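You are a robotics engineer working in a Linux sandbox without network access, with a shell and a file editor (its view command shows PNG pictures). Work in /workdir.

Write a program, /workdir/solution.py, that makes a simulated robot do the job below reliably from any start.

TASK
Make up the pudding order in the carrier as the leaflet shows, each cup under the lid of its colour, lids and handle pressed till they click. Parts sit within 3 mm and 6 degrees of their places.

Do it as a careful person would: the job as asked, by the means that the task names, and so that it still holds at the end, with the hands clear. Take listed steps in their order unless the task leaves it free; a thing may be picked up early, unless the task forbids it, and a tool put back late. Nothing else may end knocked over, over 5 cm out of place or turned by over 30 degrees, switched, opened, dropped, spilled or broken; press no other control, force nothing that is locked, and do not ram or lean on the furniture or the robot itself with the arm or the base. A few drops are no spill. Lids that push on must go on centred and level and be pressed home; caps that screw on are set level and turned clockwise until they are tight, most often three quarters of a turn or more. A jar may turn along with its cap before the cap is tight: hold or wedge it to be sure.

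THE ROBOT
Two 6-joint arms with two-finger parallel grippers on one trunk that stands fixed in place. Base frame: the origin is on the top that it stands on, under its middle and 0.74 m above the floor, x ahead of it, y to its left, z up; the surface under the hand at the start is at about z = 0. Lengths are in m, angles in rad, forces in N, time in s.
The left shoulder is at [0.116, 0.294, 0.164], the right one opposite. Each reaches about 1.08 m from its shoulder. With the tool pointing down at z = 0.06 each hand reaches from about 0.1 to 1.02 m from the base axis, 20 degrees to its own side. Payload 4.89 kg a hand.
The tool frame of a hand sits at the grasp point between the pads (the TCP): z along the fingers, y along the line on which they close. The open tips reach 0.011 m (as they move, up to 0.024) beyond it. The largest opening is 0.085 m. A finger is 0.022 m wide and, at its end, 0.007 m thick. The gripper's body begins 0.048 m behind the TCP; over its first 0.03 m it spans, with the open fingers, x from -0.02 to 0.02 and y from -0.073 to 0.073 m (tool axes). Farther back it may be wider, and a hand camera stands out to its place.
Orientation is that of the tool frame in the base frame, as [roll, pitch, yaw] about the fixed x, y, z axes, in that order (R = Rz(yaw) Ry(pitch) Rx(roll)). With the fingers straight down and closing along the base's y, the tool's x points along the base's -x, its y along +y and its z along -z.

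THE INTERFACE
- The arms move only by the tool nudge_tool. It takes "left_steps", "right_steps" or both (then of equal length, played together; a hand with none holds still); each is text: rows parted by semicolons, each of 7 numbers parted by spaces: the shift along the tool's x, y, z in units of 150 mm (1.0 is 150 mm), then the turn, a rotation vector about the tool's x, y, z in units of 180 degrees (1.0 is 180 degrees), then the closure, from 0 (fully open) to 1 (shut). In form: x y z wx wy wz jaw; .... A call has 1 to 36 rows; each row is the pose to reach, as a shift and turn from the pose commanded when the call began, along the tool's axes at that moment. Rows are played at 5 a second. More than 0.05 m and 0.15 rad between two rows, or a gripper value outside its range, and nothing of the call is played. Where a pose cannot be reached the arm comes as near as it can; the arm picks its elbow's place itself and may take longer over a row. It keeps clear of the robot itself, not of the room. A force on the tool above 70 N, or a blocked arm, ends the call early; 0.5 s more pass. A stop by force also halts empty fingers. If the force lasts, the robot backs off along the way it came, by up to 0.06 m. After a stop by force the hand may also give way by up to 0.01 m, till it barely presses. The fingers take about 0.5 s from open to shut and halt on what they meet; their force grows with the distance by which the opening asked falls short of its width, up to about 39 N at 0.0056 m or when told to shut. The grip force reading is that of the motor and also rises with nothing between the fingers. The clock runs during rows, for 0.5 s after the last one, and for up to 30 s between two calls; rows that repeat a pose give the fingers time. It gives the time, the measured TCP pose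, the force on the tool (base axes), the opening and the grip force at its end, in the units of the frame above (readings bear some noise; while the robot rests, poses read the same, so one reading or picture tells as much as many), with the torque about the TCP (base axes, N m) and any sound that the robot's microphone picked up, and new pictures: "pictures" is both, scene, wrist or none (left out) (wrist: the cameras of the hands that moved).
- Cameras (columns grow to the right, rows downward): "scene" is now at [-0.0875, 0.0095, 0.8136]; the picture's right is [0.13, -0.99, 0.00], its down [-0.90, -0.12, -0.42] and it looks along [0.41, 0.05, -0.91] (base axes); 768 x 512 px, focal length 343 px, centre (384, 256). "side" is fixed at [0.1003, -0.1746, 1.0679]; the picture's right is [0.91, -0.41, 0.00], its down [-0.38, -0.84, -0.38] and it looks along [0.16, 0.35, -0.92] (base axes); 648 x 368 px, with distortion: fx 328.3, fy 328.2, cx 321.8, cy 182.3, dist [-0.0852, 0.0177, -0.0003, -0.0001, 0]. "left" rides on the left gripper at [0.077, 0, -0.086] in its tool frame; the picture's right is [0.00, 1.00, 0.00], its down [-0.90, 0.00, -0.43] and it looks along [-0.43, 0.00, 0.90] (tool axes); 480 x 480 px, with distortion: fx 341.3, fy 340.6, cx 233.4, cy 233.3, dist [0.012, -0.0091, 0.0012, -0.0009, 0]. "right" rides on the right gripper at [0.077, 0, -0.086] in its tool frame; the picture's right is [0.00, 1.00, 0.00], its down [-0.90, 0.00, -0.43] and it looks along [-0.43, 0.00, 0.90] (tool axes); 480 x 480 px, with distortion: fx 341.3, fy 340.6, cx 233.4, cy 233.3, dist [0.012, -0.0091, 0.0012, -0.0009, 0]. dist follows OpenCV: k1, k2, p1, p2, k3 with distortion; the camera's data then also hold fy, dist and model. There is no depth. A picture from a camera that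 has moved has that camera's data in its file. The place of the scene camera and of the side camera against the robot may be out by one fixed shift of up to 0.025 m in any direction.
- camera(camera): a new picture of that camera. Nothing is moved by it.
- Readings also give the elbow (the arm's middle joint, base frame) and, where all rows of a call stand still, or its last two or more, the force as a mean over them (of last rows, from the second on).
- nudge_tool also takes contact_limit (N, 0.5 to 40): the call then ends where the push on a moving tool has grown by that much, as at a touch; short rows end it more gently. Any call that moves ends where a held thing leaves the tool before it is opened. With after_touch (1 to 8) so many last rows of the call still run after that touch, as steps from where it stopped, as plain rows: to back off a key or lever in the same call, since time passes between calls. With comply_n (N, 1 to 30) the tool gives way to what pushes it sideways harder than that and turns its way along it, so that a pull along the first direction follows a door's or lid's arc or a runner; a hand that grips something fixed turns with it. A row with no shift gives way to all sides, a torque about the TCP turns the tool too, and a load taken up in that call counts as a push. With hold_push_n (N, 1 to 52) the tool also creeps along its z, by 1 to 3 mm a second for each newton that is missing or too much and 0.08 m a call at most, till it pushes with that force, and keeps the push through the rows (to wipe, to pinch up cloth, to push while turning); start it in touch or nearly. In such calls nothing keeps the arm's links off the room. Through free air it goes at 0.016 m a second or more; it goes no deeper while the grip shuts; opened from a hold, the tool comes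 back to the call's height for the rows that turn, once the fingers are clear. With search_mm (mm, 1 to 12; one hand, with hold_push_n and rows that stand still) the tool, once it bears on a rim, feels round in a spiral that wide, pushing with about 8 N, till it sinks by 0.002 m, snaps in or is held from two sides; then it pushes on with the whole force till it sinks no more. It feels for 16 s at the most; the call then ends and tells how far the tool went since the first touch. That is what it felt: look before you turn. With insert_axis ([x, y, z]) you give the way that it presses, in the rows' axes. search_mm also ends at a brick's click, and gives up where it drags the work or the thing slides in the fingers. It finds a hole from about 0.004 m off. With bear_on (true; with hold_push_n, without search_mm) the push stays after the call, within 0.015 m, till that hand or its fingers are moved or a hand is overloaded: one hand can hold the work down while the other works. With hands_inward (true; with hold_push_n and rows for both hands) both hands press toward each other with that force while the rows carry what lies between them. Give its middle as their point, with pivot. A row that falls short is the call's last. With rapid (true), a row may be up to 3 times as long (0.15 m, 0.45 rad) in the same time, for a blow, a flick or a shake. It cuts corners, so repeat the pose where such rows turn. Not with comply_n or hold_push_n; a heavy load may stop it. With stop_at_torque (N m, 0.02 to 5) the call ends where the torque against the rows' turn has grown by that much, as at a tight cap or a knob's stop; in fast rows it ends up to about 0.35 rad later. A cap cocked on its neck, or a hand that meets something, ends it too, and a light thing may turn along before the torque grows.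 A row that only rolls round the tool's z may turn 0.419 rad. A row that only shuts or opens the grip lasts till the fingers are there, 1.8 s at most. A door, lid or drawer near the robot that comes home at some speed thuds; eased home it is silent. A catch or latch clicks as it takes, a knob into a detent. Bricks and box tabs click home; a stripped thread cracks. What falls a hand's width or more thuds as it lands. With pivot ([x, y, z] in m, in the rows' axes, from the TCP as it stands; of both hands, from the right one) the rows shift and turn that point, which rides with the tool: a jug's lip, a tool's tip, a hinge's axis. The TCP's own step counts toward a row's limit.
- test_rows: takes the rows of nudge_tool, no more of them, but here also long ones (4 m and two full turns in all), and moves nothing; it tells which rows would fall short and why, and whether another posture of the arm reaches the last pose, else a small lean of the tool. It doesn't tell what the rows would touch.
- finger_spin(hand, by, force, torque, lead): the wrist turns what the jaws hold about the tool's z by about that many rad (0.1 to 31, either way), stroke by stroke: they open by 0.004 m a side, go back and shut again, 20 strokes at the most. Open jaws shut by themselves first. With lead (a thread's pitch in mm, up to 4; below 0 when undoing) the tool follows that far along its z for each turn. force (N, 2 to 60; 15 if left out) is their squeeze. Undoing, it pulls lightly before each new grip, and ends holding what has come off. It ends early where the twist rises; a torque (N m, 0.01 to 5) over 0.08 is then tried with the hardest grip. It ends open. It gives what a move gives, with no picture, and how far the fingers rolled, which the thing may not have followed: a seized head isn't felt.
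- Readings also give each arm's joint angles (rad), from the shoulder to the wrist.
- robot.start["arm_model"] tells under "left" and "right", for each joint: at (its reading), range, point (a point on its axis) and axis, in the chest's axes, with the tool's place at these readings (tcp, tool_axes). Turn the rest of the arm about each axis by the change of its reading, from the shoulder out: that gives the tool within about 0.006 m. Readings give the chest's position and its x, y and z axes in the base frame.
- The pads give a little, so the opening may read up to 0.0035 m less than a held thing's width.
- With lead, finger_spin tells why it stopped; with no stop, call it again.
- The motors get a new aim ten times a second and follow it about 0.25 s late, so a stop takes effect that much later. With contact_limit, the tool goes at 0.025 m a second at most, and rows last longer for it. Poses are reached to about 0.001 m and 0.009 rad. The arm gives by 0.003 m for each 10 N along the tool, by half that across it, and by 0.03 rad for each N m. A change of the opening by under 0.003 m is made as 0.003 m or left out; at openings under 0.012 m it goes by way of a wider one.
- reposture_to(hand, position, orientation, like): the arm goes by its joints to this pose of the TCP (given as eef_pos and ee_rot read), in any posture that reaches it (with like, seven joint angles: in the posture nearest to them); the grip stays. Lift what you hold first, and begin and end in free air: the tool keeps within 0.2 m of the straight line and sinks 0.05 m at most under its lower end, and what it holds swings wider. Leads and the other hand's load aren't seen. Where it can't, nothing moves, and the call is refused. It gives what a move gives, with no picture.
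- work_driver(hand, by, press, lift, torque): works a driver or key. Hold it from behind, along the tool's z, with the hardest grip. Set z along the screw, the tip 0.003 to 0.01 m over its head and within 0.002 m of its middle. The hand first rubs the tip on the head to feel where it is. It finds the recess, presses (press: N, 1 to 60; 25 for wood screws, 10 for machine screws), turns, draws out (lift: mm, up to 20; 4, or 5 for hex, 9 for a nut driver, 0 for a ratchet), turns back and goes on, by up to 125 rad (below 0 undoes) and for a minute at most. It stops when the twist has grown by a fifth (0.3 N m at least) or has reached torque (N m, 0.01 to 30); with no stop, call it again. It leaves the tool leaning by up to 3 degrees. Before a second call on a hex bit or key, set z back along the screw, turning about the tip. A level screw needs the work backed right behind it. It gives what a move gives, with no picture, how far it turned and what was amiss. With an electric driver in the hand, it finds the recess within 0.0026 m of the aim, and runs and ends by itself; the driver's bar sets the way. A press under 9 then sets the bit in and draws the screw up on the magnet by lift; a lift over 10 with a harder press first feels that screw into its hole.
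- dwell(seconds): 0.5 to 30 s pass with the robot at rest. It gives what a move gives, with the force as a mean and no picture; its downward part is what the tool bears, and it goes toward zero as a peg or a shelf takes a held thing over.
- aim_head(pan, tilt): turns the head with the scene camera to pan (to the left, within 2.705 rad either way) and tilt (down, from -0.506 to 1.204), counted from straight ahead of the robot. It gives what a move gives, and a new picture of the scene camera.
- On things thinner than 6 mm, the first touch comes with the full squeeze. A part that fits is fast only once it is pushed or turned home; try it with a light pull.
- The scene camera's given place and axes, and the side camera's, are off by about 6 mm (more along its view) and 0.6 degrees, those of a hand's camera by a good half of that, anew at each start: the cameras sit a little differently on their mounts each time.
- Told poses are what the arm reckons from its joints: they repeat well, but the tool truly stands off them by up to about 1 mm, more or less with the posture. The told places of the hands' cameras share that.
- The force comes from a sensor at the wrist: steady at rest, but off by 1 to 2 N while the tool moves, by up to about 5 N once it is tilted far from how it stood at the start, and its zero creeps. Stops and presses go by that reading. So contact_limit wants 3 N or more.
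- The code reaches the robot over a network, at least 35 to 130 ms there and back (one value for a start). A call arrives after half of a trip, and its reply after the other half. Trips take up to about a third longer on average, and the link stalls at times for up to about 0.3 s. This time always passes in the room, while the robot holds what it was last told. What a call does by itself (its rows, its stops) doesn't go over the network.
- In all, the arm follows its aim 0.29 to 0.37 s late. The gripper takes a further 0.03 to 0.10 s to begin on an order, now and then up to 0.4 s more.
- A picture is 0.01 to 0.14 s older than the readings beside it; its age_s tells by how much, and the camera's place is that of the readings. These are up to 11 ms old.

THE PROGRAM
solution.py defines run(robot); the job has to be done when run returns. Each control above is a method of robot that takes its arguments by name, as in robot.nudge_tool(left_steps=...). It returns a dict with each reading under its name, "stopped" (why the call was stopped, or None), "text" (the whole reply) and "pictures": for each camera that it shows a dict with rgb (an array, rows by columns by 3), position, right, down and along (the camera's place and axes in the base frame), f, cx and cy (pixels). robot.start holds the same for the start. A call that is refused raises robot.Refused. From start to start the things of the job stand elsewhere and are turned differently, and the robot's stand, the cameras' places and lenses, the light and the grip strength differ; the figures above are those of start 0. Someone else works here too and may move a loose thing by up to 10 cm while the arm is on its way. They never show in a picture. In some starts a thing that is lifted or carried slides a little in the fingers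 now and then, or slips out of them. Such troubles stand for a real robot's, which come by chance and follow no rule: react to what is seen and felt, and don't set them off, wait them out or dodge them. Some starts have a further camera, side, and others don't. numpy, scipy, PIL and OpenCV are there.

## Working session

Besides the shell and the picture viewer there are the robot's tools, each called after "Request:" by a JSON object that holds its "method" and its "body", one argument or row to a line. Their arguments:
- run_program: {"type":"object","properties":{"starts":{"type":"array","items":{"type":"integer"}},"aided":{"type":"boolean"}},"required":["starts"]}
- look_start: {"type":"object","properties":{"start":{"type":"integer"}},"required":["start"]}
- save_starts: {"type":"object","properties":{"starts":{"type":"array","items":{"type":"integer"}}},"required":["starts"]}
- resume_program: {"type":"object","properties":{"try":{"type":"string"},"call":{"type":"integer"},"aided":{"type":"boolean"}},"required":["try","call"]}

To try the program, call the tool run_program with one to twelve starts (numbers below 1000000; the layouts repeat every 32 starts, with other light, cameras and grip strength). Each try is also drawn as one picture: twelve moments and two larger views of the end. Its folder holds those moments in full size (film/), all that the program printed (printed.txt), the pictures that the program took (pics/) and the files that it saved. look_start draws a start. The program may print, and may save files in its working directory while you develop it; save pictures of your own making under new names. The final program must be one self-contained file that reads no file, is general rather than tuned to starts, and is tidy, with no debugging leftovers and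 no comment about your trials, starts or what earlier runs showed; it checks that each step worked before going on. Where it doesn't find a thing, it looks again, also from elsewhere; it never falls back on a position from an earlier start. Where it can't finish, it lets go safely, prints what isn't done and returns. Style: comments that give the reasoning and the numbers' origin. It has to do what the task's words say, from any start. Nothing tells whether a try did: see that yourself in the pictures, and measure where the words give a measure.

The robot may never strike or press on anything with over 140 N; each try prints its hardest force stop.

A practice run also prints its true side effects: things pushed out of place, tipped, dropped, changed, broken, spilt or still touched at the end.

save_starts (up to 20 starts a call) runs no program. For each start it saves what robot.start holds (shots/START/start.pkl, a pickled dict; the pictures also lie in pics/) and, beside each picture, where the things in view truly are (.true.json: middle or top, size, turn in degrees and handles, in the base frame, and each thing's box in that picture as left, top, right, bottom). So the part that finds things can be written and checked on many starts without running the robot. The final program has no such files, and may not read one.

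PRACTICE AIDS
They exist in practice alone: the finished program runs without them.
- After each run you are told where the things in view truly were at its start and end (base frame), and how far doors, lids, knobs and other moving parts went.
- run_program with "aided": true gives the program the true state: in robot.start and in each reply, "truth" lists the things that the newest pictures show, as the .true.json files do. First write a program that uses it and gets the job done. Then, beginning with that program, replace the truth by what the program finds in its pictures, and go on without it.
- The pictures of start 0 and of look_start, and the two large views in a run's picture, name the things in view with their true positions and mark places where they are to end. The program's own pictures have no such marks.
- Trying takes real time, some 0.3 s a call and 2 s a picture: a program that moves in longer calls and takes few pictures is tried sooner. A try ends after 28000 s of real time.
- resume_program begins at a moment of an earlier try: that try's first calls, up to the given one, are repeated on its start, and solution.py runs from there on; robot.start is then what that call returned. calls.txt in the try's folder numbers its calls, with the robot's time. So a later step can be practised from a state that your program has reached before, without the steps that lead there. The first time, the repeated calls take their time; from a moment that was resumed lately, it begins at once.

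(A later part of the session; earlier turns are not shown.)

View /workdir/runs/003_start1/pics/000_scene.png

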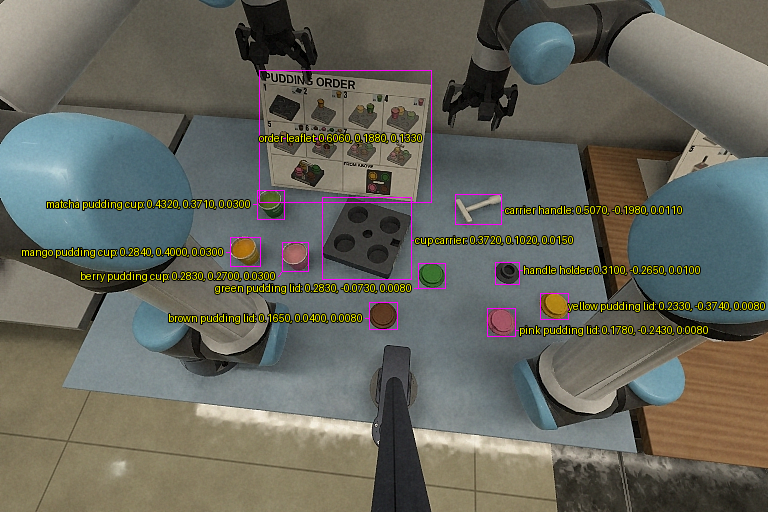

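```bash
cd /workdir; python3 -c "
import pickle,json,glob
import numpy as np
for s in range(32):
    d=pickle.load(open(f'shots/{s}/start.pkl','rb'))
    t=json.load(open(f'shots/{s}/pics/000_scene.true.json'))['things']
    print(s,list(d['pictures']),d['left_eef_pos'],d['right_eef_pos'],d['head pan, tilt'],d['chest position'],np.round(d['pictures']['scene']['position'],2), d['pictures']['scene']['f'])
    print('   ','; '.join('%s %s %d'%(x['name'].replace(' pudding',''),x['centre'][:2],x['yaw']) for x in t))
"
python3 -c "
import pickle,json,glob,collections
c=collections.Counter()
for s in range(32):
    t=json.load(open(f'/workdir/shots/{s}/pics/000_scene.true.json'))['things']
    for x in t: c[(x['name'],tuple(x['size']),x['tilt'],tuple(x['foot_top_z']))]+=1
for k in sorted(c): print(k,c[k])
"
```

```text
0 ['scene', 'right', 'left', 'side'] [0.5101, 0.4747, 0.3475] [0.5607, -0.0121, 0.3135] [0.131, 1.141] [-0.0, 0.0001, 0.164] [-0.09  0.01  0.81] 343.2
    cup carrier [0.342, 0.109] -101; mango cup [0.227, 0.289] -114; matcha cup [0.21, 0.386] -25; berry cup [0.396, 0.391] 23; cocoa cup [0.416, 0.282] -80; spoon pack [0.195, 0.496] -105; yellow lid [0.136, 0.049] 157; green lid [0.282, -0.085] -108; pink lid [0.166, -0.083] -124; brown lid [0.15, -0.288] 41; carrier handle [0.413, -0.156] 179; order leaflet [0.603, 0.113] -82
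1 ['scene', 'right', 'left', 'side'] [0.5564, 0.2856, 0.3372] [0.5473, -0.1218, 0.2573] [0.108, 1.112] [0.0, -0.0001, 0.1638] [-0.08  0.01  0.82] 346.2
    cup carrier [0.372, 0.102] -14; mango cup [0.284, 0.4] 69; matcha cup [0.432, 0.371] -111; berry cup [0.283, 0.27] -80; cocoa cup [0.255, 0.554] -139; spoon pack [0.185, 0.407] -83; yellow lid [0.233, -0.374] -151; green lid [0.283, -0.073] 91; pink lid [0.178, -0.243] -154; brown lid [0.165, 0.04] -117; carrier handle [0.507, -0.198] -153; order leaflet [0.606, 0.188] -92; handle holder [0.31, -0.265] 90
2 ['scene', 'right', 'left', 'side'] [0.67, 0.3223, 0.2669] [0.5196, -0.2117, 0.3535] [0.229, 1.077] [0.0, -0.0, 0.164] [-0.08  0.02  0.82] 341.4
    cup carrier [0.182, 0.102] -10; mango cup [0.245, 0.543] 83; matcha cup [0.432, 0.24] -42; berry cup [0.44, 0.089] 84; cocoa cup [0.061, 0.267] -147; spoon pack [0.428, 0.365] -115; yellow lid [0.364, -0.157] 110; green lid [0.255, -0.06] 90; pink lid [0.217, -0.201] -172; brown lid [0.358, -0.004] 164; carrier handle [0.249, -0.314] -93; order leaflet [0.652, 0.088] -93; handle holder [0.31, -0.265] 90
3 ['scene', 'right', 'left', 'side'] [0.5782, 0.3936, 0.3135] [0.5489, -0.1163, 0.3151] [0.206, 1.15] [-0.0, -0.0001, 0.164] [-0.09  0.01  0.81] 294.0
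    cup carrier [0.209, 0.149] 73; mango cup [0.407, 0.116] -104; matcha cup [0.198, 0.393] -79; berry cup [0.358, 0.338] -18; cocoa cup [0.463, 0.424] -158; spoon pack [0.305, 0.439] -95; yellow lid [0.423, -0.169] -154; green lid [0.205, -0.054] -5; pink lid [0.209, -0.215] 66; brown lid [0.38, -0.043] 66; carrier handle [0.128, -0.191] 126; order leaflet [0.613, 0.142] -90; handle holder [0.31, -0.265] 90
4 ['scene', 'right', 'left', 'side'] [0.5607, 0.0259, 0.3027] [0.5111, -0.425, 0.3414] [-0.009, 1.061] [-0.0001, -0.0001, 0.164] [-0.08 -0.    0.82] 311.9
    cup carrier [0.342, -0.065] -98; mango cup [0.11, 0.275] -50; matcha cup [0.43, 0.094] -178; berry cup [0.38, 0.228] -53; cocoa cup [0.275, 0.095] -13; spoon pack [0.294, 0.285] -88; yellow lid [0.345, -0.268] 59; green lid [0.152, -0.177] 154; pink lid [0.452, -0.246] 166; brown lid [0.17, -0.335] -136; carrier handle [0.48, -0.462] 109; order leaflet [0.627, -0.102] -95; handle holder [0.31, -0.465] 90
5 ['scene', 'right', 'left', 'side'] [0.459, 0.322, 0.3448] [0.6019, -0.1513, 0.26] [0.225, 1.136] [0.0, -0.0, 0.1638] [-0.09  0.02  0.81] 351.7
    cup carrier [0.346, 0.126] 170; matcha cup [0.319, 0.317] 162; berry cup [0.423, 0.411] 166; cocoa cup [0.363, 0.556] 96; spoon pack [0.442, 0.486] -70; yellow lid [0.145, -0.229] 168; green lid [0.281, -0.053] -145; pink lid [0.537, -0.171] -88; brown lid [0.091, 0.077] -88; carrier handle [0.348, -0.284] 155; order leaflet [0.643, 0.135] -94; handle holder [0.31, -0.265] 90
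6 ['scene', 'right', 'left', 'side'] [0.6177, 0.3046, 0.3193] [0.534, -0.1729, 0.2465] [0.04, 1.147] [-0.0001, 0.0, 0.1641] [-0.09  0.    0.81] 396.8
    cup carrier [0.314, -0.003] -90; mango cup [0.143, 0.067] 79; matcha cup [0.326, 0.495] -22; berry cup [0.35, 0.227] -3; cocoa cup [0.419, 0.358] -129; spoon pack [0.228, 0.364] -68; yellow lid [0.393, -0.22] 39; green lid [0.157, -0.135] 106; pink lid [0.103, -0.234] -6; brown lid [0.475, -0.001] -93; carrier handle [0.219, -0.37] -166; order leaflet [0.646, -0.06] -84; handle holder [0.31, -0.365] 90
7 ['scene', 'right', 'left', 'side'] [0.6791, 0.3972, 0.286] [0.5286, -0.1872, 0.3334] [0.202, 1.127] [-0.0001, -0.0, 0.164] [-0.09  0.02  0.81] 355.1
    cup carrier [0.292, 0.046] -88; mango cup [0.31, 0.217] 152; matcha cup [0.479, 0.087] 27; berry cup [0.248, 0.324] -178; cocoa cup [0.367, 0.348] 22; spoon pack [0.223, 0.423] -114; yellow lid [0.466, -0.037] -87; green lid [0.133, -0.003] 83; pink lid [0.309, -0.148] -156; brown lid [0.415, -0.218] 3; carrier handle [0.083, -0.157] -146; order leaflet [0.641, -0.015] -89; handle holder [0.31, -0.315] 90
8 ['scene', 'right', 'left', 'side'] [0.5884, 0.2751, 0.3485] [0.5343, -0.1714, 0.3114] [0.162, 1.094] [-0.0001, 0.0, 0.1638] [-0.08  0.01  0.82] 312.8
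    cup carrier [0.323, 0.101] 83; mango cup [0.42, 0.289] -150; matcha cup [0.323, 0.282] -11; berry cup [0.226, 0.294] -144; cocoa cup [0.203, 0.405] 4; spoon pack [0.268, 0.472] -128; yellow lid [0.363, -0.182] 95; green lid [0.217, -0.104] 141; pink lid [0.476, -0.142] 174; brown lid [0.405, -0.053] 89; carrier handle [0.454, -0.302] -68; order leaflet [0.612, 0.164] -86; handle holder [0.31, -0.265] 90
9 ['scene', 'right', 'left', 'side'] [0.5474, 0.122, 0.2845] [0.668, -0.4486, 0.2516] [-0.077, 1.122] [-0.0, 0.0001, 0.164] [-0.09 -0.01  0.82] 312.6
    cup carrier [0.216, 0.006] -85; mango cup [0.404, 0.471] -84; matcha cup [0.438, 0.384] -4; berry cup [0.384, 0.262] 157; cocoa cup [0.208, 0.181] 70; spoon pack [0.187, 0.342] -87; yellow lid [0.385, -0.131] 177; green lid [0.176, -0.162] -25; pink lid [0.287, -0.168] -170; brown lid [0.476, -0.266] -34; carrier handle [0.301, -0.461] -10; order leaflet [0.619, 0.057] -91; handle holder [0.309, -0.378] 119
10 ['scene', 'right', 'left', 'side'] [0.5603, 0.024, 0.249] [0.5096, -0.4036, 0.3405] [-0.072, 1.187] [0.0, 0.0, 0.164] [-0.09 -0.    0.81] 344.8
    cup carrier [0.212, -0.041] 12; mango cup [0.37, 0.397] -7; matcha cup [0.286, 0.128] -73; berry cup [0.086, 0.238] 38; cocoa cup [0.45, 0.096] 27; spoon pack [0.385, 0.274] -88; yellow lid [0.291, -0.342] 177; green lid [0.127, -0.255] -18; pink lid [0.412, -0.158] -115; brown lid [0.389, -0.024] 13; carrier handle [0.393, -0.284] 180; order leaflet [0.627, -0.129] -96; handle holder [0.31, -0.465] 90
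11 ['scene', 'right', 'left', 'side'] [0.5368, 0.401, 0.344] [0.5528, -0.0955, 0.3087] [0.229, 1.154] [0.0, 0.0001, 0.164] [-0.09  0.02  0.81] 293.1
    cup carrier [0.283, 0.136] -93; mango cup [0.239, 0.463] 150; matcha cup [0.425, 0.398] -70; berry cup [0.439, 0.283] 7; cocoa cup [0.291, 0.331] 42; spoon pack [0.308, 0.514] -111; yellow lid [0.453, -0.06] 122; green lid [0.259, -0.074] -86; pink lid [0.085, -0.165] 140; brown lid [0.351, -0.104] 82; carrier handle [0.196, -0.324] -106; order leaflet [0.621, 0.232] -85; handle holder [0.31, -0.265] 90
12 ['scene', 'right', 'left', 'side'] [0.5236, 0.2019, 0.256] [0.6637, -0.3098, 0.2992] [0.031, 1.152] [0.0, -0.0001, 0.1641] [-0.09  0.    0.81] 330.3
    cup carrier [0.321, 0.02] -85; mango cup [0.145, 0.218] 50; matcha cup [0.39, 0.352] -158; berry cup [0.382, 0.194] -9; cocoa cup [0.377, 0.479] -115; spoon pack [0.332, 0.284] -99; yellow lid [0.429, -0.28] -63; green lid [0.205, -0.155] -16; pink lid [0.138, -0.295] -34; brown lid [0.389, -0.164] 70; carrier handle [0.254, -0.391] 21; order leaflet [0.627, -0.011] -92
13 ['scene', 'right', 'left', 'side'] [0.559, 0.0494, 0.2933] [0.5017, -0.4683, 0.3055] [0.066, 1.1] [-0.0, 0.0001, 0.164] [-0.08  0.    0.82] 344.5
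    cup carrier [0.315, 0.01] -90; mango cup [0.282, 0.207] -149; matcha cup [0.426, 0.162] -159; berry cup [0.148, 0.1] -83; cocoa cup [0.065, 0.22] 149; spoon pack [0.18, 0.316] -129; yellow lid [0.374, -0.229] 92; green lid [0.38, -0.135] -83; pink lid [0.315, -0.464] -70; brown lid [0.23, -0.189] -87; carrier handle [0.46, -0.407] -95; order leaflet [0.625, -0.092] -87; handle holder [0.31, -0.365] 90
14 ['scene', 'right', 'left', 'side'] [0.4704, 0.3062, 0.3451] [0.5493, -0.1152, 0.3362] [-0.023, 1.119] [0.0001, -0.0002, 0.1641] [-0.08 -0.    0.82] 360.7
    cup carrier [0.316, 0.119] -92; mango cup [0.252, 0.269] 0; matcha cup [0.457, 0.303] -163; berry cup [0.36, 0.292] -70; cocoa cup [0.317, 0.408] -76; spoon pack [0.267, 0.346] -90; yellow lid [0.327, -0.159] -17; green lid [0.115, 0.028] -109; pink lid [0.133, -0.188] 99; brown lid [0.443, -0.073] -101; carrier handle [0.175, -0.353] 173; order leaflet [0.611, 0.046] -90; handle holder [0.31, -0.265] 90
15 ['scene', 'right', 'left', 'side'] [0.5177, 0.2159, 0.3451] [0.5483, -0.253, 0.3401] [0.012, 1.187] [-0.0001, 0.0001, 0.164] [-0.09  0.    0.81] 364.0
    cup carrier [0.286, 0.033] 15; mango cup [0.202, 0.44] 20; matcha cup [0.172, 0.282] -174; berry cup [0.26, 0.213] -17; cocoa cup [0.406, 0.329] 158; spoon pack [0.333, 0.346] -81; yellow lid [0.439, -0.227] 160; green lid [0.111, 0.012] 19; pink lid [0.065, -0.17] -107; brown lid [0.286, -0.147] 23; carrier handle [0.318, -0.437] -139; order leaflet [0.581, 0.06] -86
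16 ['scene', 'right', 'left', 'side'] [0.5324, 0.4124, 0.2649] [0.5486, -0.1168, 0.3289] [0.175, 1.204] [-0.0001, -0.0001, 0.1639] [-0.09  0.01  0.81] 348.3
    cup carrier [0.347, 0.076] -80; mango cup [0.418, 0.255] -128; matcha cup [0.322, 0.56] -46; berry cup [0.208, 0.27] -50; cocoa cup [0.317, 0.362] -7; spoon pack [0.31, 0.461] -100; yellow lid [0.358, -0.22] 177; green lid [0.156, 0.069] -172; pink lid [0.42, -0.363] 142; brown lid [0.255, -0.114] -37; carrier handle [0.037, -0.136] -83; order leaflet [0.637, 0.101] -98; handle holder [0.31, -0.315] 90
17 ['scene', 'right', 'left', 'side'] [0.5339, 0.1719, 0.3414] [0.6186, -0.2768, 0.2988] [0.143, 1.122] [-0.0001, 0.0001, 0.1642] [-0.09  0.01  0.81] 303.8
    cup carrier [0.396, -0.013] 86; mango cup [0.222, 0.185] 59; matcha cup [0.467, 0.275] -106; berry cup [0.325, 0.184] 98; cocoa cup [0.206, 0.36] -66; spoon pack [0.178, 0.259] -89; yellow lid [0.441, -0.214] -35; green lid [0.167, -0.099] 166; pink lid [0.266, -0.213] -160; brown lid [0.187, 0.059] -17; carrier handle [0.189, -0.253] 115; order leaflet [0.633, 0.0] -97; handle holder [0.31, -0.365] 90
18 ['scene', 'right', 'left', 'side'] [0.6588, 0.4192, 0.288] [0.5512, -0.1034, 0.2456] [0.091, 1.119] [-0.0001, 0.0, 0.1642] [-0.08  0.01  0.82] 295.6
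    cup carrier [0.297, 0.144] 93; mango cup [0.496, 0.445] -131; matcha cup [0.231, 0.301] 62; berry cup [0.341, 0.363] -143; cocoa cup [0.457, 0.312] -180; spoon pack [0.395, 0.479] -98; yellow lid [0.456, -0.12] 81; green lid [0.356, -0.081] 84; pink lid [0.113, 0.031] -61; brown lid [0.196, -0.07] 94; carrier handle [0.305, -0.362] 67; order leaflet [0.646, 0.024] -85; handle holder [0.31, -0.265] 90
19 ['scene', 'right', 'left', 'side'] [0.551, 0.1057, 0.2854] [0.594, -0.3573, 0.2928] [-0.105, 1.112] [0.0002, -0.0, 0.1638] [-0.08 -0.01  0.82] 345.8
    cup carrier [0.331, -0.002] 9; mango cup [0.121, 0.071] 165; matcha cup [0.224, 0.393] 80; berry cup [0.432, 0.198] -18; cocoa cup [0.267, 0.174] -87; spoon pack [0.313, 0.305] -109; green lid [0.273, -0.186] 85; pink lid [0.095, -0.132] -174; brown lid [0.421, -0.253] 28; carrier handle [0.474, -0.428] 139; order leaflet [0.644, -0.052] -96; handle holder [0.31, -0.365] 90
20 ['scene', 'right', 'left', 'side'] [0.553, 0.095, 0.259] [0.6693, -0.4548, 0.293] [0.134, 1.136] [0.0, -0.0, 0.1639] [-0.09  0.01  0.81] 376.8
    cup carrier [0.337, 0.042] -88; mango cup [0.13, 0.14] -49; matcha cup [0.248, 0.204] -175; berry cup [0.502, 0.357] 38; cocoa cup [0.138, 0.005] -93; spoon pack [0.269, 0.405] -104; yellow lid [0.311, -0.262] -87; green lid [0.092, -0.132] -135; pink lid [0.148, -0.305] 51; brown lid [0.267, -0.149] -161; carrier handle [0.488, -0.324] 78; order leaflet [0.595, 0.026] -77; handle holder [0.422, -0.34] 113
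21 ['scene', 'right', 'left', 'side'] [0.5594, 0.3959, 0.2529] [0.5481, -0.1201, 0.2619] [0.072, 1.185] [0.0002, -0.0, 0.1641] [-0.09  0.    0.81] 323.6
    cup carrier [0.287, 0.163] 5; mango cup [0.342, 0.471] 2; matcha cup [0.32, 0.362] 97; berry cup [0.065, 0.124] 38; cocoa cup [0.423, 0.391] -23; spoon pack [0.243, 0.372] -60; yellow lid [0.37, -0.199] 41; green lid [0.05, -0.107] 8; pink lid [0.217, -0.089] -65; brown lid [0.362, 0.005] 163; carrier handle [0.225, -0.377] 142; order leaflet [0.555, 0.041] -94; handle holder [0.26, -0.265] 90
22 ['scene', 'right', 'left', 'side'] [0.549, 0.1154, 0.2824] [0.6628, -0.4393, 0.2796] [0.044, 1.169] [0.0, 0.0001, 0.1639] [-0.09  0.    0.81] 318.7
    cup carrier [0.275, -0.059] -169; mango cup [0.346, 0.114] 164; matcha cup [0.317, 0.457] -131; berry cup [0.043, 0.227] -67; cocoa cup [0.401, 0.232] -139; spoon pack [0.261, 0.328] -73; yellow lid [0.254, -0.269] -90; green lid [0.459, 0.076] -86; pink lid [0.443, -0.169] 18; brown lid [0.423, -0.319] -48; carrier handle [0.233, -0.407] 65; order leaflet [0.618, 0.022] -88
23 ['scene', 'right', 'left', 'side'] [0.5494, 0.3324, 0.3356] [0.5462, -0.1278, 0.2736] [0.141, 1.143] [0.0002, -0.0001, 0.1639] [-0.09  0.01  0.81] 338.7
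    cup carrier [0.293, 0.091] -87; mango cup [0.46, 0.222] 91; matcha cup [0.363, 0.308] -17; berry cup [0.426, 0.556] -76; cocoa cup [0.217, 0.39] -82; spoon pack [0.288, 0.52] -88; yellow lid [0.507, -0.061] 95; green lid [0.329, -0.082] 169; pink lid [0.176, -0.124] 149; brown lid [0.115, -0.259] 170; carrier handle [0.397, -0.252] 36; order leaflet [0.64, 0.217] -89; handle holder [0.31, -0.265] 90
24 ['scene', 'right', 'left', 'side'] [0.5541, 0.3154, 0.2957] [0.5466, -0.1271, 0.3336] [-0.127, 1.206] [0.0001, -0.0002, 0.1639] [-0.09 -0.01  0.81] 286.5
    cup carrier [0.25, 0.08] 1; mango cup [0.122, -0.069] 81; matcha cup [0.044, 0.26] -104; berry cup [0.462, 0.335] 163; cocoa cup [0.23, 0.264] 95; spoon pack [0.339, 0.304] -89; yellow lid [0.414, -0.01] -72; green lid [0.318, -0.2] -89; pink lid [0.019, -0.194] 79; brown lid [0.292, -0.099] -87; carrier handle [0.358, -0.308] -67; order leaflet [0.587, -0.022] -95
25 ['scene', 'right', 'left', 'side'] [0.5251, 0.3239, 0.267] [0.5506, -0.107, 0.3435] [0.038, 1.091] [0.0001, -0.0002, 0.1641] [-0.08  0.    0.82] 325.5
    cup carrier [0.249, 0.132] 31; mango cup [0.397, 0.481] -30; matcha cup [0.228, 0.45] 33; berry cup [0.372, 0.347] 70; cocoa cup [0.226, 0.334] -19; spoon pack [0.304, 0.443] -78; yellow lid [0.092, -0.173] -128; green lid [0.25, -0.069] 176; pink lid [0.321, -0.369] 168; brown lid [0.393, -0.1] 106; carrier handle [0.458, -0.202] 93; order leaflet [0.598, 0.148] -104; handle holder [0.31, -0.265] 90
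26 ['scene', 'right', 'left', 'side'] [0.5597, 0.0403, 0.3489] [0.4736, -0.4213, 0.3027] [-0.206, 1.155] [0.0001, 0.0001, 0.1639] [-0.09 -0.01  0.81] 361.8
    cup carrier [0.35, -0.123] -90; mango cup [0.128, 0.136] 86; matcha cup [0.33, 0.114] 166; berry cup [0.24, 0.088] -98; cocoa cup [0.258, 0.36] -69; spoon pack [0.377, 0.197] -120; yellow lid [0.386, -0.369] -72; green lid [0.135, -0.139] 173; pink lid [0.275, -0.337] 30; brown lid [0.151, -0.031] -142; carrier handle [0.344, -0.552] 27; order leaflet [0.631, 0.002] -93; handle holder [0.31, -0.465] 90
27 ['scene', 'right', 'left', 'side'] [0.5596, 0.0302, 0.333] [0.5772, -0.4852, 0.2843] [0.054, 1.19] [-0.0001, 0.0001, 0.164] [-0.09  0.    0.81] 373.7
    cup carrier [0.254, 0.004] -94; mango cup [0.362, 0.463] -140; matcha cup [0.243, 0.164] 95; berry cup [0.432, 0.12] 83; cocoa cup [0.171, 0.259] 2; spoon pack [0.245, 0.365] -109; yellow lid [0.174, -0.205] 29; green lid [0.395, -0.157] -67; pink lid [0.056, -0.267] -132; brown lid [0.478, -0.305] -159; carrier handle [0.287, -0.422] 132; order leaflet [0.603, -0.017] -88; handle holder [0.26, -0.365] 90
28 ['scene', 'right', 'left', 'side'] [0.4923, 0.2692, 0.3507] [0.526, -0.1945, 0.2732] [0.15, 1.1] [-0.0002, 0.0, 0.164] [-0.08  0.01  0.82] 364.6
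    cup carrier [0.351, 0.108] 1; mango cup [0.133, 0.237] 144; matcha cup [0.243, 0.319] 66; berry cup [0.116, 0.003] 79; cocoa cup [0.353, 0.336] 106; spoon pack [0.371, 0.426] -112; yellow lid [0.469, -0.266] 68; green lid [0.143, -0.106] -178; pink lid [0.288, -0.112] -59; brown lid [0.422, -0.075] -128; carrier handle [0.207, -0.265] -73; order leaflet [0.638, 0.094] -96; handle holder [0.18, -0.223] 126
29 ['scene', 'right', 'left', 'side'] [0.5215, 0.206, 0.275] [0.6265, -0.3812, 0.2545] [0.12, 1.141] [0.0, -0.0001, 0.164] [-0.09  0.01  0.81] 347.3
    cup carrier [0.351, 0.024] -98; mango cup [0.418, 0.244] 132; matcha cup [0.298, 0.51] 10; berry cup [0.117, 0.006] -56; cocoa cup [0.162, 0.236] -87; spoon pack [0.269, 0.334] -98; yellow lid [0.442, -0.419] -4; green lid [0.323, -0.463] 26; pink lid [0.306, -0.215] 72; brown lid [0.41, -0.179] -67; carrier handle [0.197, -0.259] -1; order leaflet [0.613, -0.035] -86; handle holder [0.31, -0.365] 90
30 ['scene', 'right', 'left', 'side'] [0.5449, 0.1337, 0.3342] [0.5929, -0.3617, 0.2863] [0.093, 1.011] [0.0, -0.0, 0.1641] [-0.08  0.01  0.82] 295.6
    cup carrier [0.213, 0.015] -90; mango cup [0.145, 0.247] -51; matcha cup [0.308, 0.192] -167; berry cup [0.432, 0.206] -11; cocoa cup [0.42, 0.3] -113; spoon pack [0.341, 0.35] -64; yellow lid [0.459, -0.336] -127; green lid [0.404, -0.191] 93; pink lid [0.187, -0.387] 28; brown lid [0.107, -0.242] 179; carrier handle [0.289, -0.198] 17; order leaflet [0.617, -0.035] -84; handle holder [0.31, -0.365] 90
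31 ['scene', 'right', 'left', 'side'] [0.5389, 0.1562, 0.3337] [0.5952, -0.3608, 0.2798] [-0.073, 1.143] [-0.0001, 0.0, 0.1639] [-0.09 -0.01  0.81] 332.5
    cup carrier [0.315, 0.01] -90; mango cup [0.126, 0.033] 148; matcha cup [0.407, 0.474] -40; berry cup [0.468, 0.225] 21; cocoa cup [0.345, 0.157] 68; spoon pack [0.43, 0.383] -77; yellow lid [0.472, -0.284] 77; green lid [0.27, -0.234] -16; pink lid [0.171, -0.303] 163; brown lid [0.447, -0.147] -118; carrier handle [0.33, -0.477] 67; order leaflet [0.638, -0.033] -92; handle holder [0.31, -0.365] 90
('berry pudding cup', (0.062, 0.062, 0.06), 0, (0.0, 0.06)) 32
('brown pudding lid', (0.068, 0.068, 0.016), 0, (0.0, 0.016)) 32
('carrier handle', (0.08, 0.024, 0.12), 89, (0.0, 0.026)) 1
('carrier handle', (0.08, 0.024, 0.12), 91, (-0.004, 0.027)) 1
('carrier handle', (0.08, 0.024, 0.12), 92, (-0.004, 0.025)) 28
('carrier handle', (0.08, 0.024, 0.12), 94, (-0.004, 0.028)) 2
('cocoa pudding cup', (0.062, 0.062, 0.06), 0, (0.0, 0.06)) 32
('cup carrier', (0.184, 0.184, 0.03), 0, (0.0, 0.03)) 32
('green pudding lid', (0.068, 0.068, 0.016), 0, (0.0, 0.016)) 32
('handle holder', (0.06, 0.06, 0.02), 0, (0.0, 0.02)) 27
('mango pudding cup', (0.062, 0.062, 0.06), 0, (0.0, 0.06)) 31
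('matcha pudding cup', (0.062, 0.062, 0.06), 0, (0.0, 0.06)) 32
('order leaflet', (0.42, 0.193, 0.265), 0, (0.0, 0.265)) 32
('pink pudding lid', (0.068, 0.068, 0.016), 0, (0.0, 0.016)) 32
('spoon pack', (0.019, 0.019, 0.088), 0, (0.0, 0.088)) 32
('yellow pudding lid', (0.068, 0.068, 0.016), 0, (0.0, 0.016)) 31
```

```bash
cd /workdir; mkdir -p v; cat > mont.py <<'E'
import json,cv2,numpy as np
tiles=[]
for s in range(32):
    im=cv2.imread(f'shots/{s}/pics/000_scene.png')
    t=[x for x in json.load(open(f'shots/{s}/pics/000_scene.true.json'))['things'] if x['name']=='order leaflet'][0]
    l,tp,r,b=t['box']
    c=im[max(tp,0):b,max(l,0):r]
    c=cv2.resize(c,(450,310),interpolation=cv2.INTER_CUBIC)
    cv2.putText(c,str(s),(5,300),0,1,(0,0,255),2)
    tiles.append(c)
for k in range(2):
    cv2.imwrite(f'v/leaf{k}.png',np.vstack([np.hstack(tiles[k*16+i*4:k*16+i*4+4]) for i in range(4)]))
E
python3 mont.py
```

```text
(no output)
```

View /workdir/v/leaf0.png

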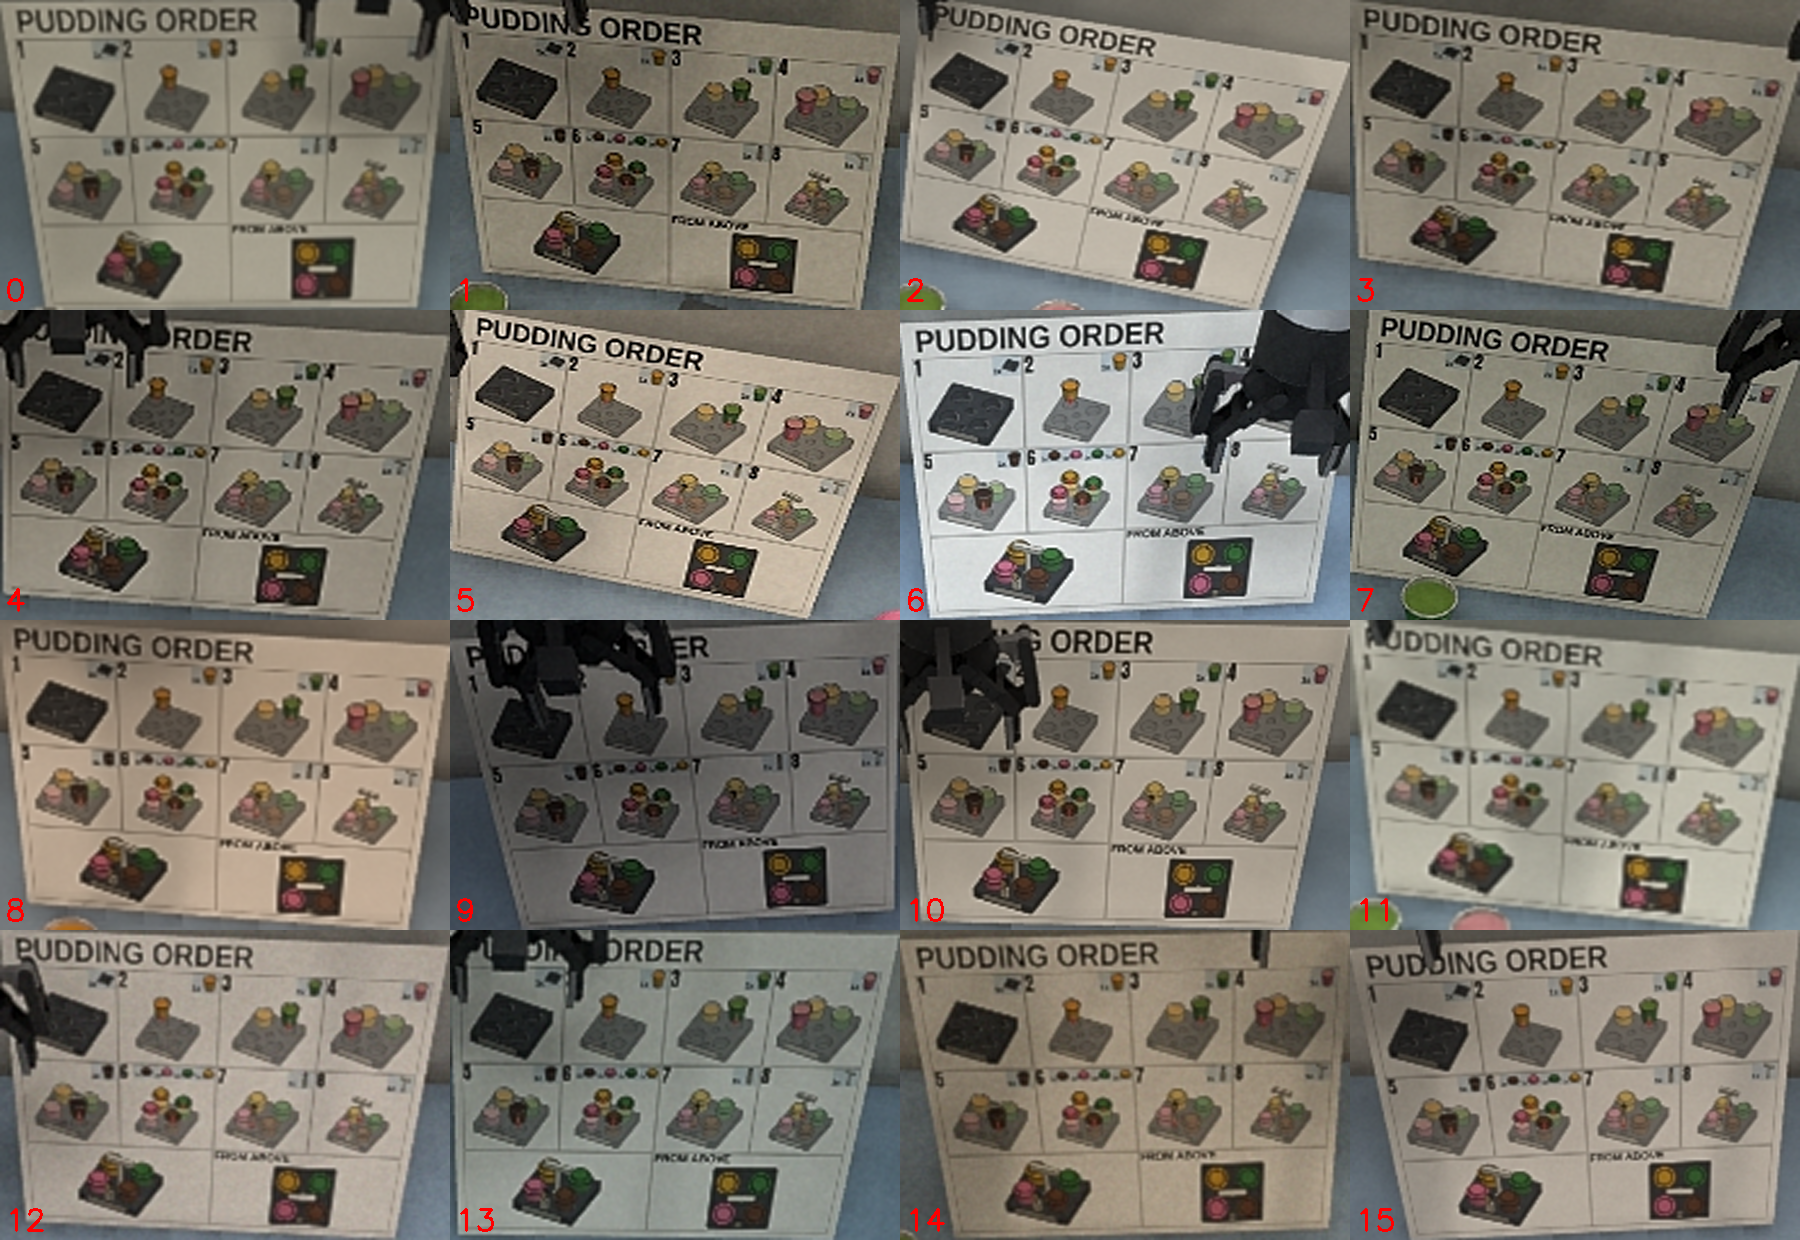

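View /workdir/v/leaf1.png

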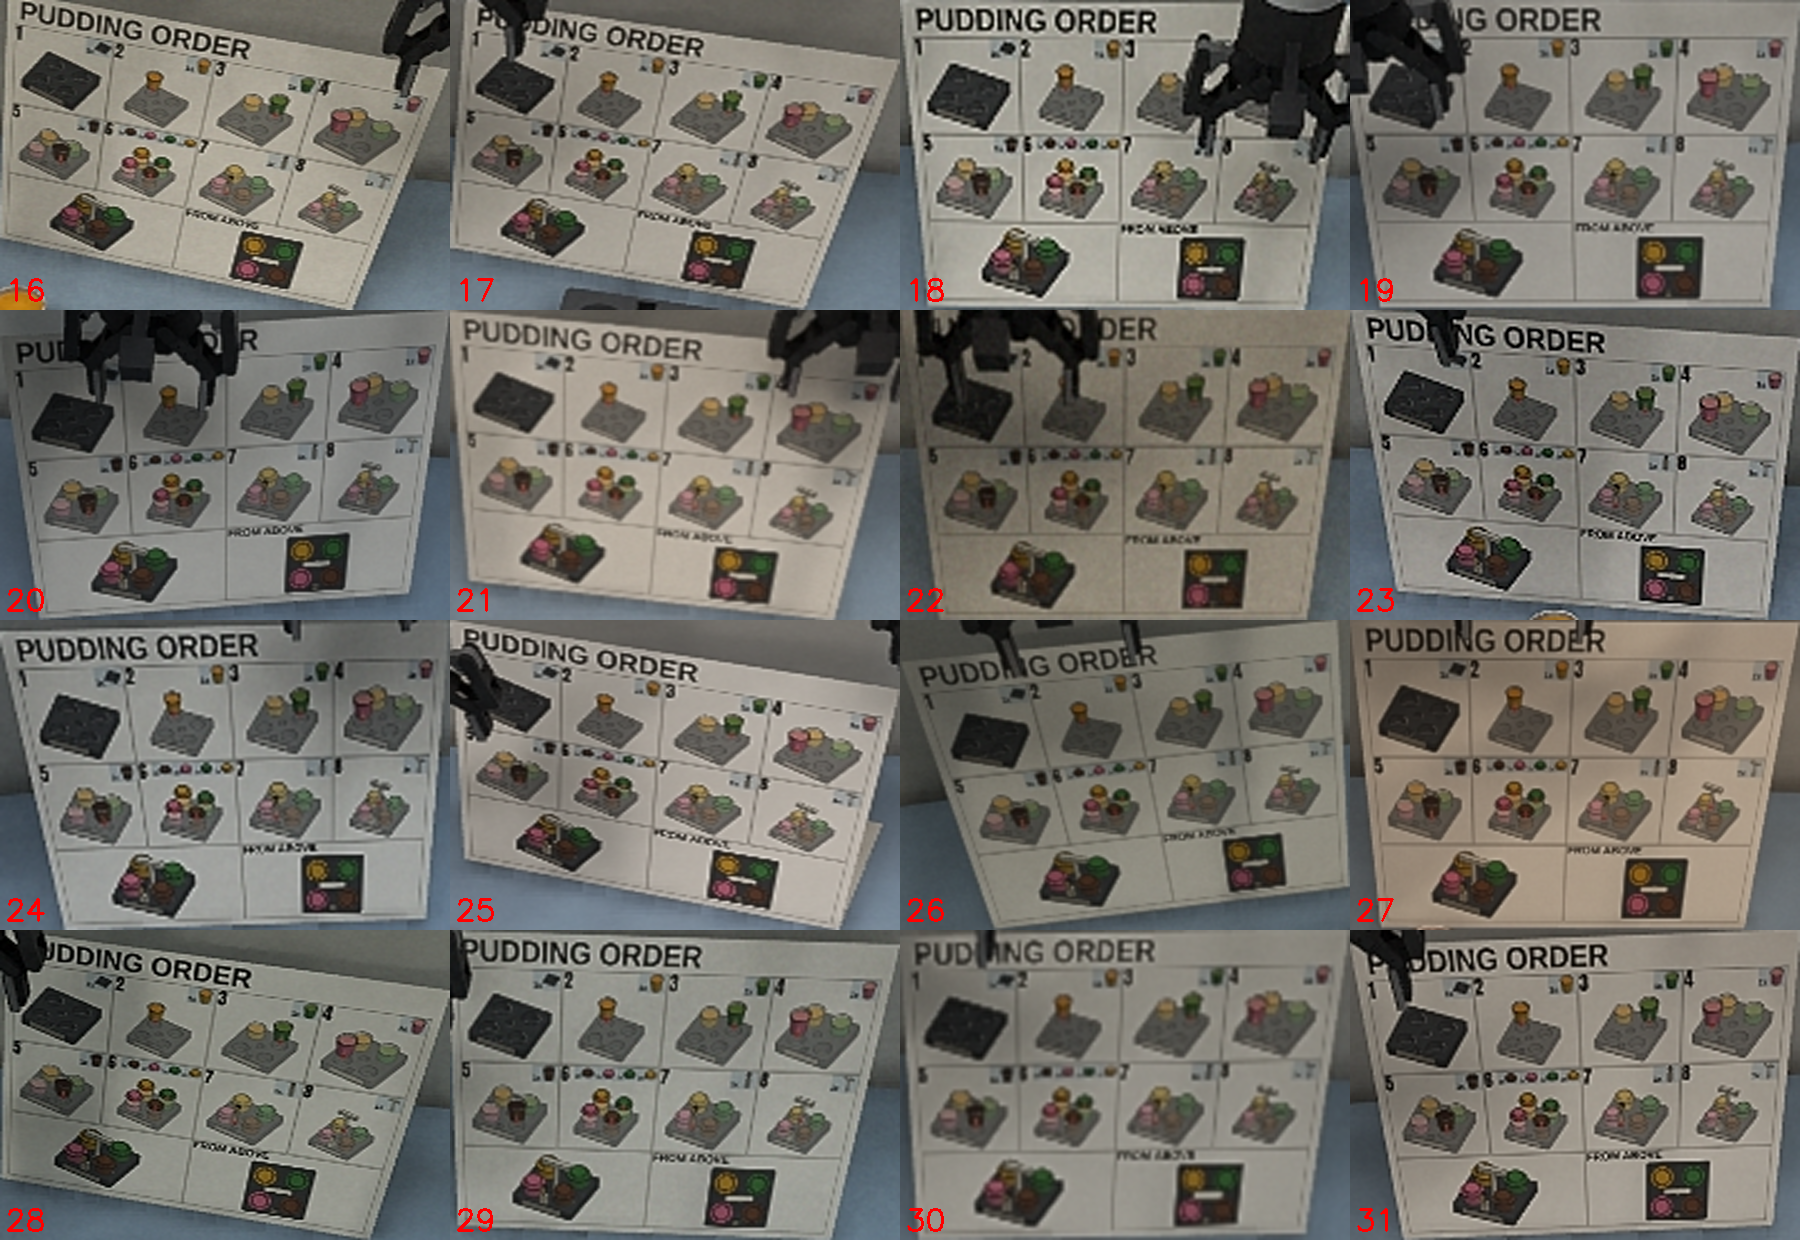

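```bash
cd /workdir; cat > mont2.py <<'E'
import json,cv2,numpy as np,sys
ss=[int(a) for a in sys.argv[1:]]
tiles=[]
for s in ss:
    im=cv2.imread(f'shots/{s}/pics/000_scene.png')[60:440,80:688].copy()
    cv2.putText(im,str(s),(5,30),0,1,(0,0,255),2)
    tiles.append(im)
cv2.imwrite(f'v/sc.png',np.vstack([np.hstack(tiles[i*3:i*3+3]) for i in range(len(ss)//3)]))
E
python3 mont2.py 2 4 9 12 16 20 24 26 28
```

```text
(no output)
```

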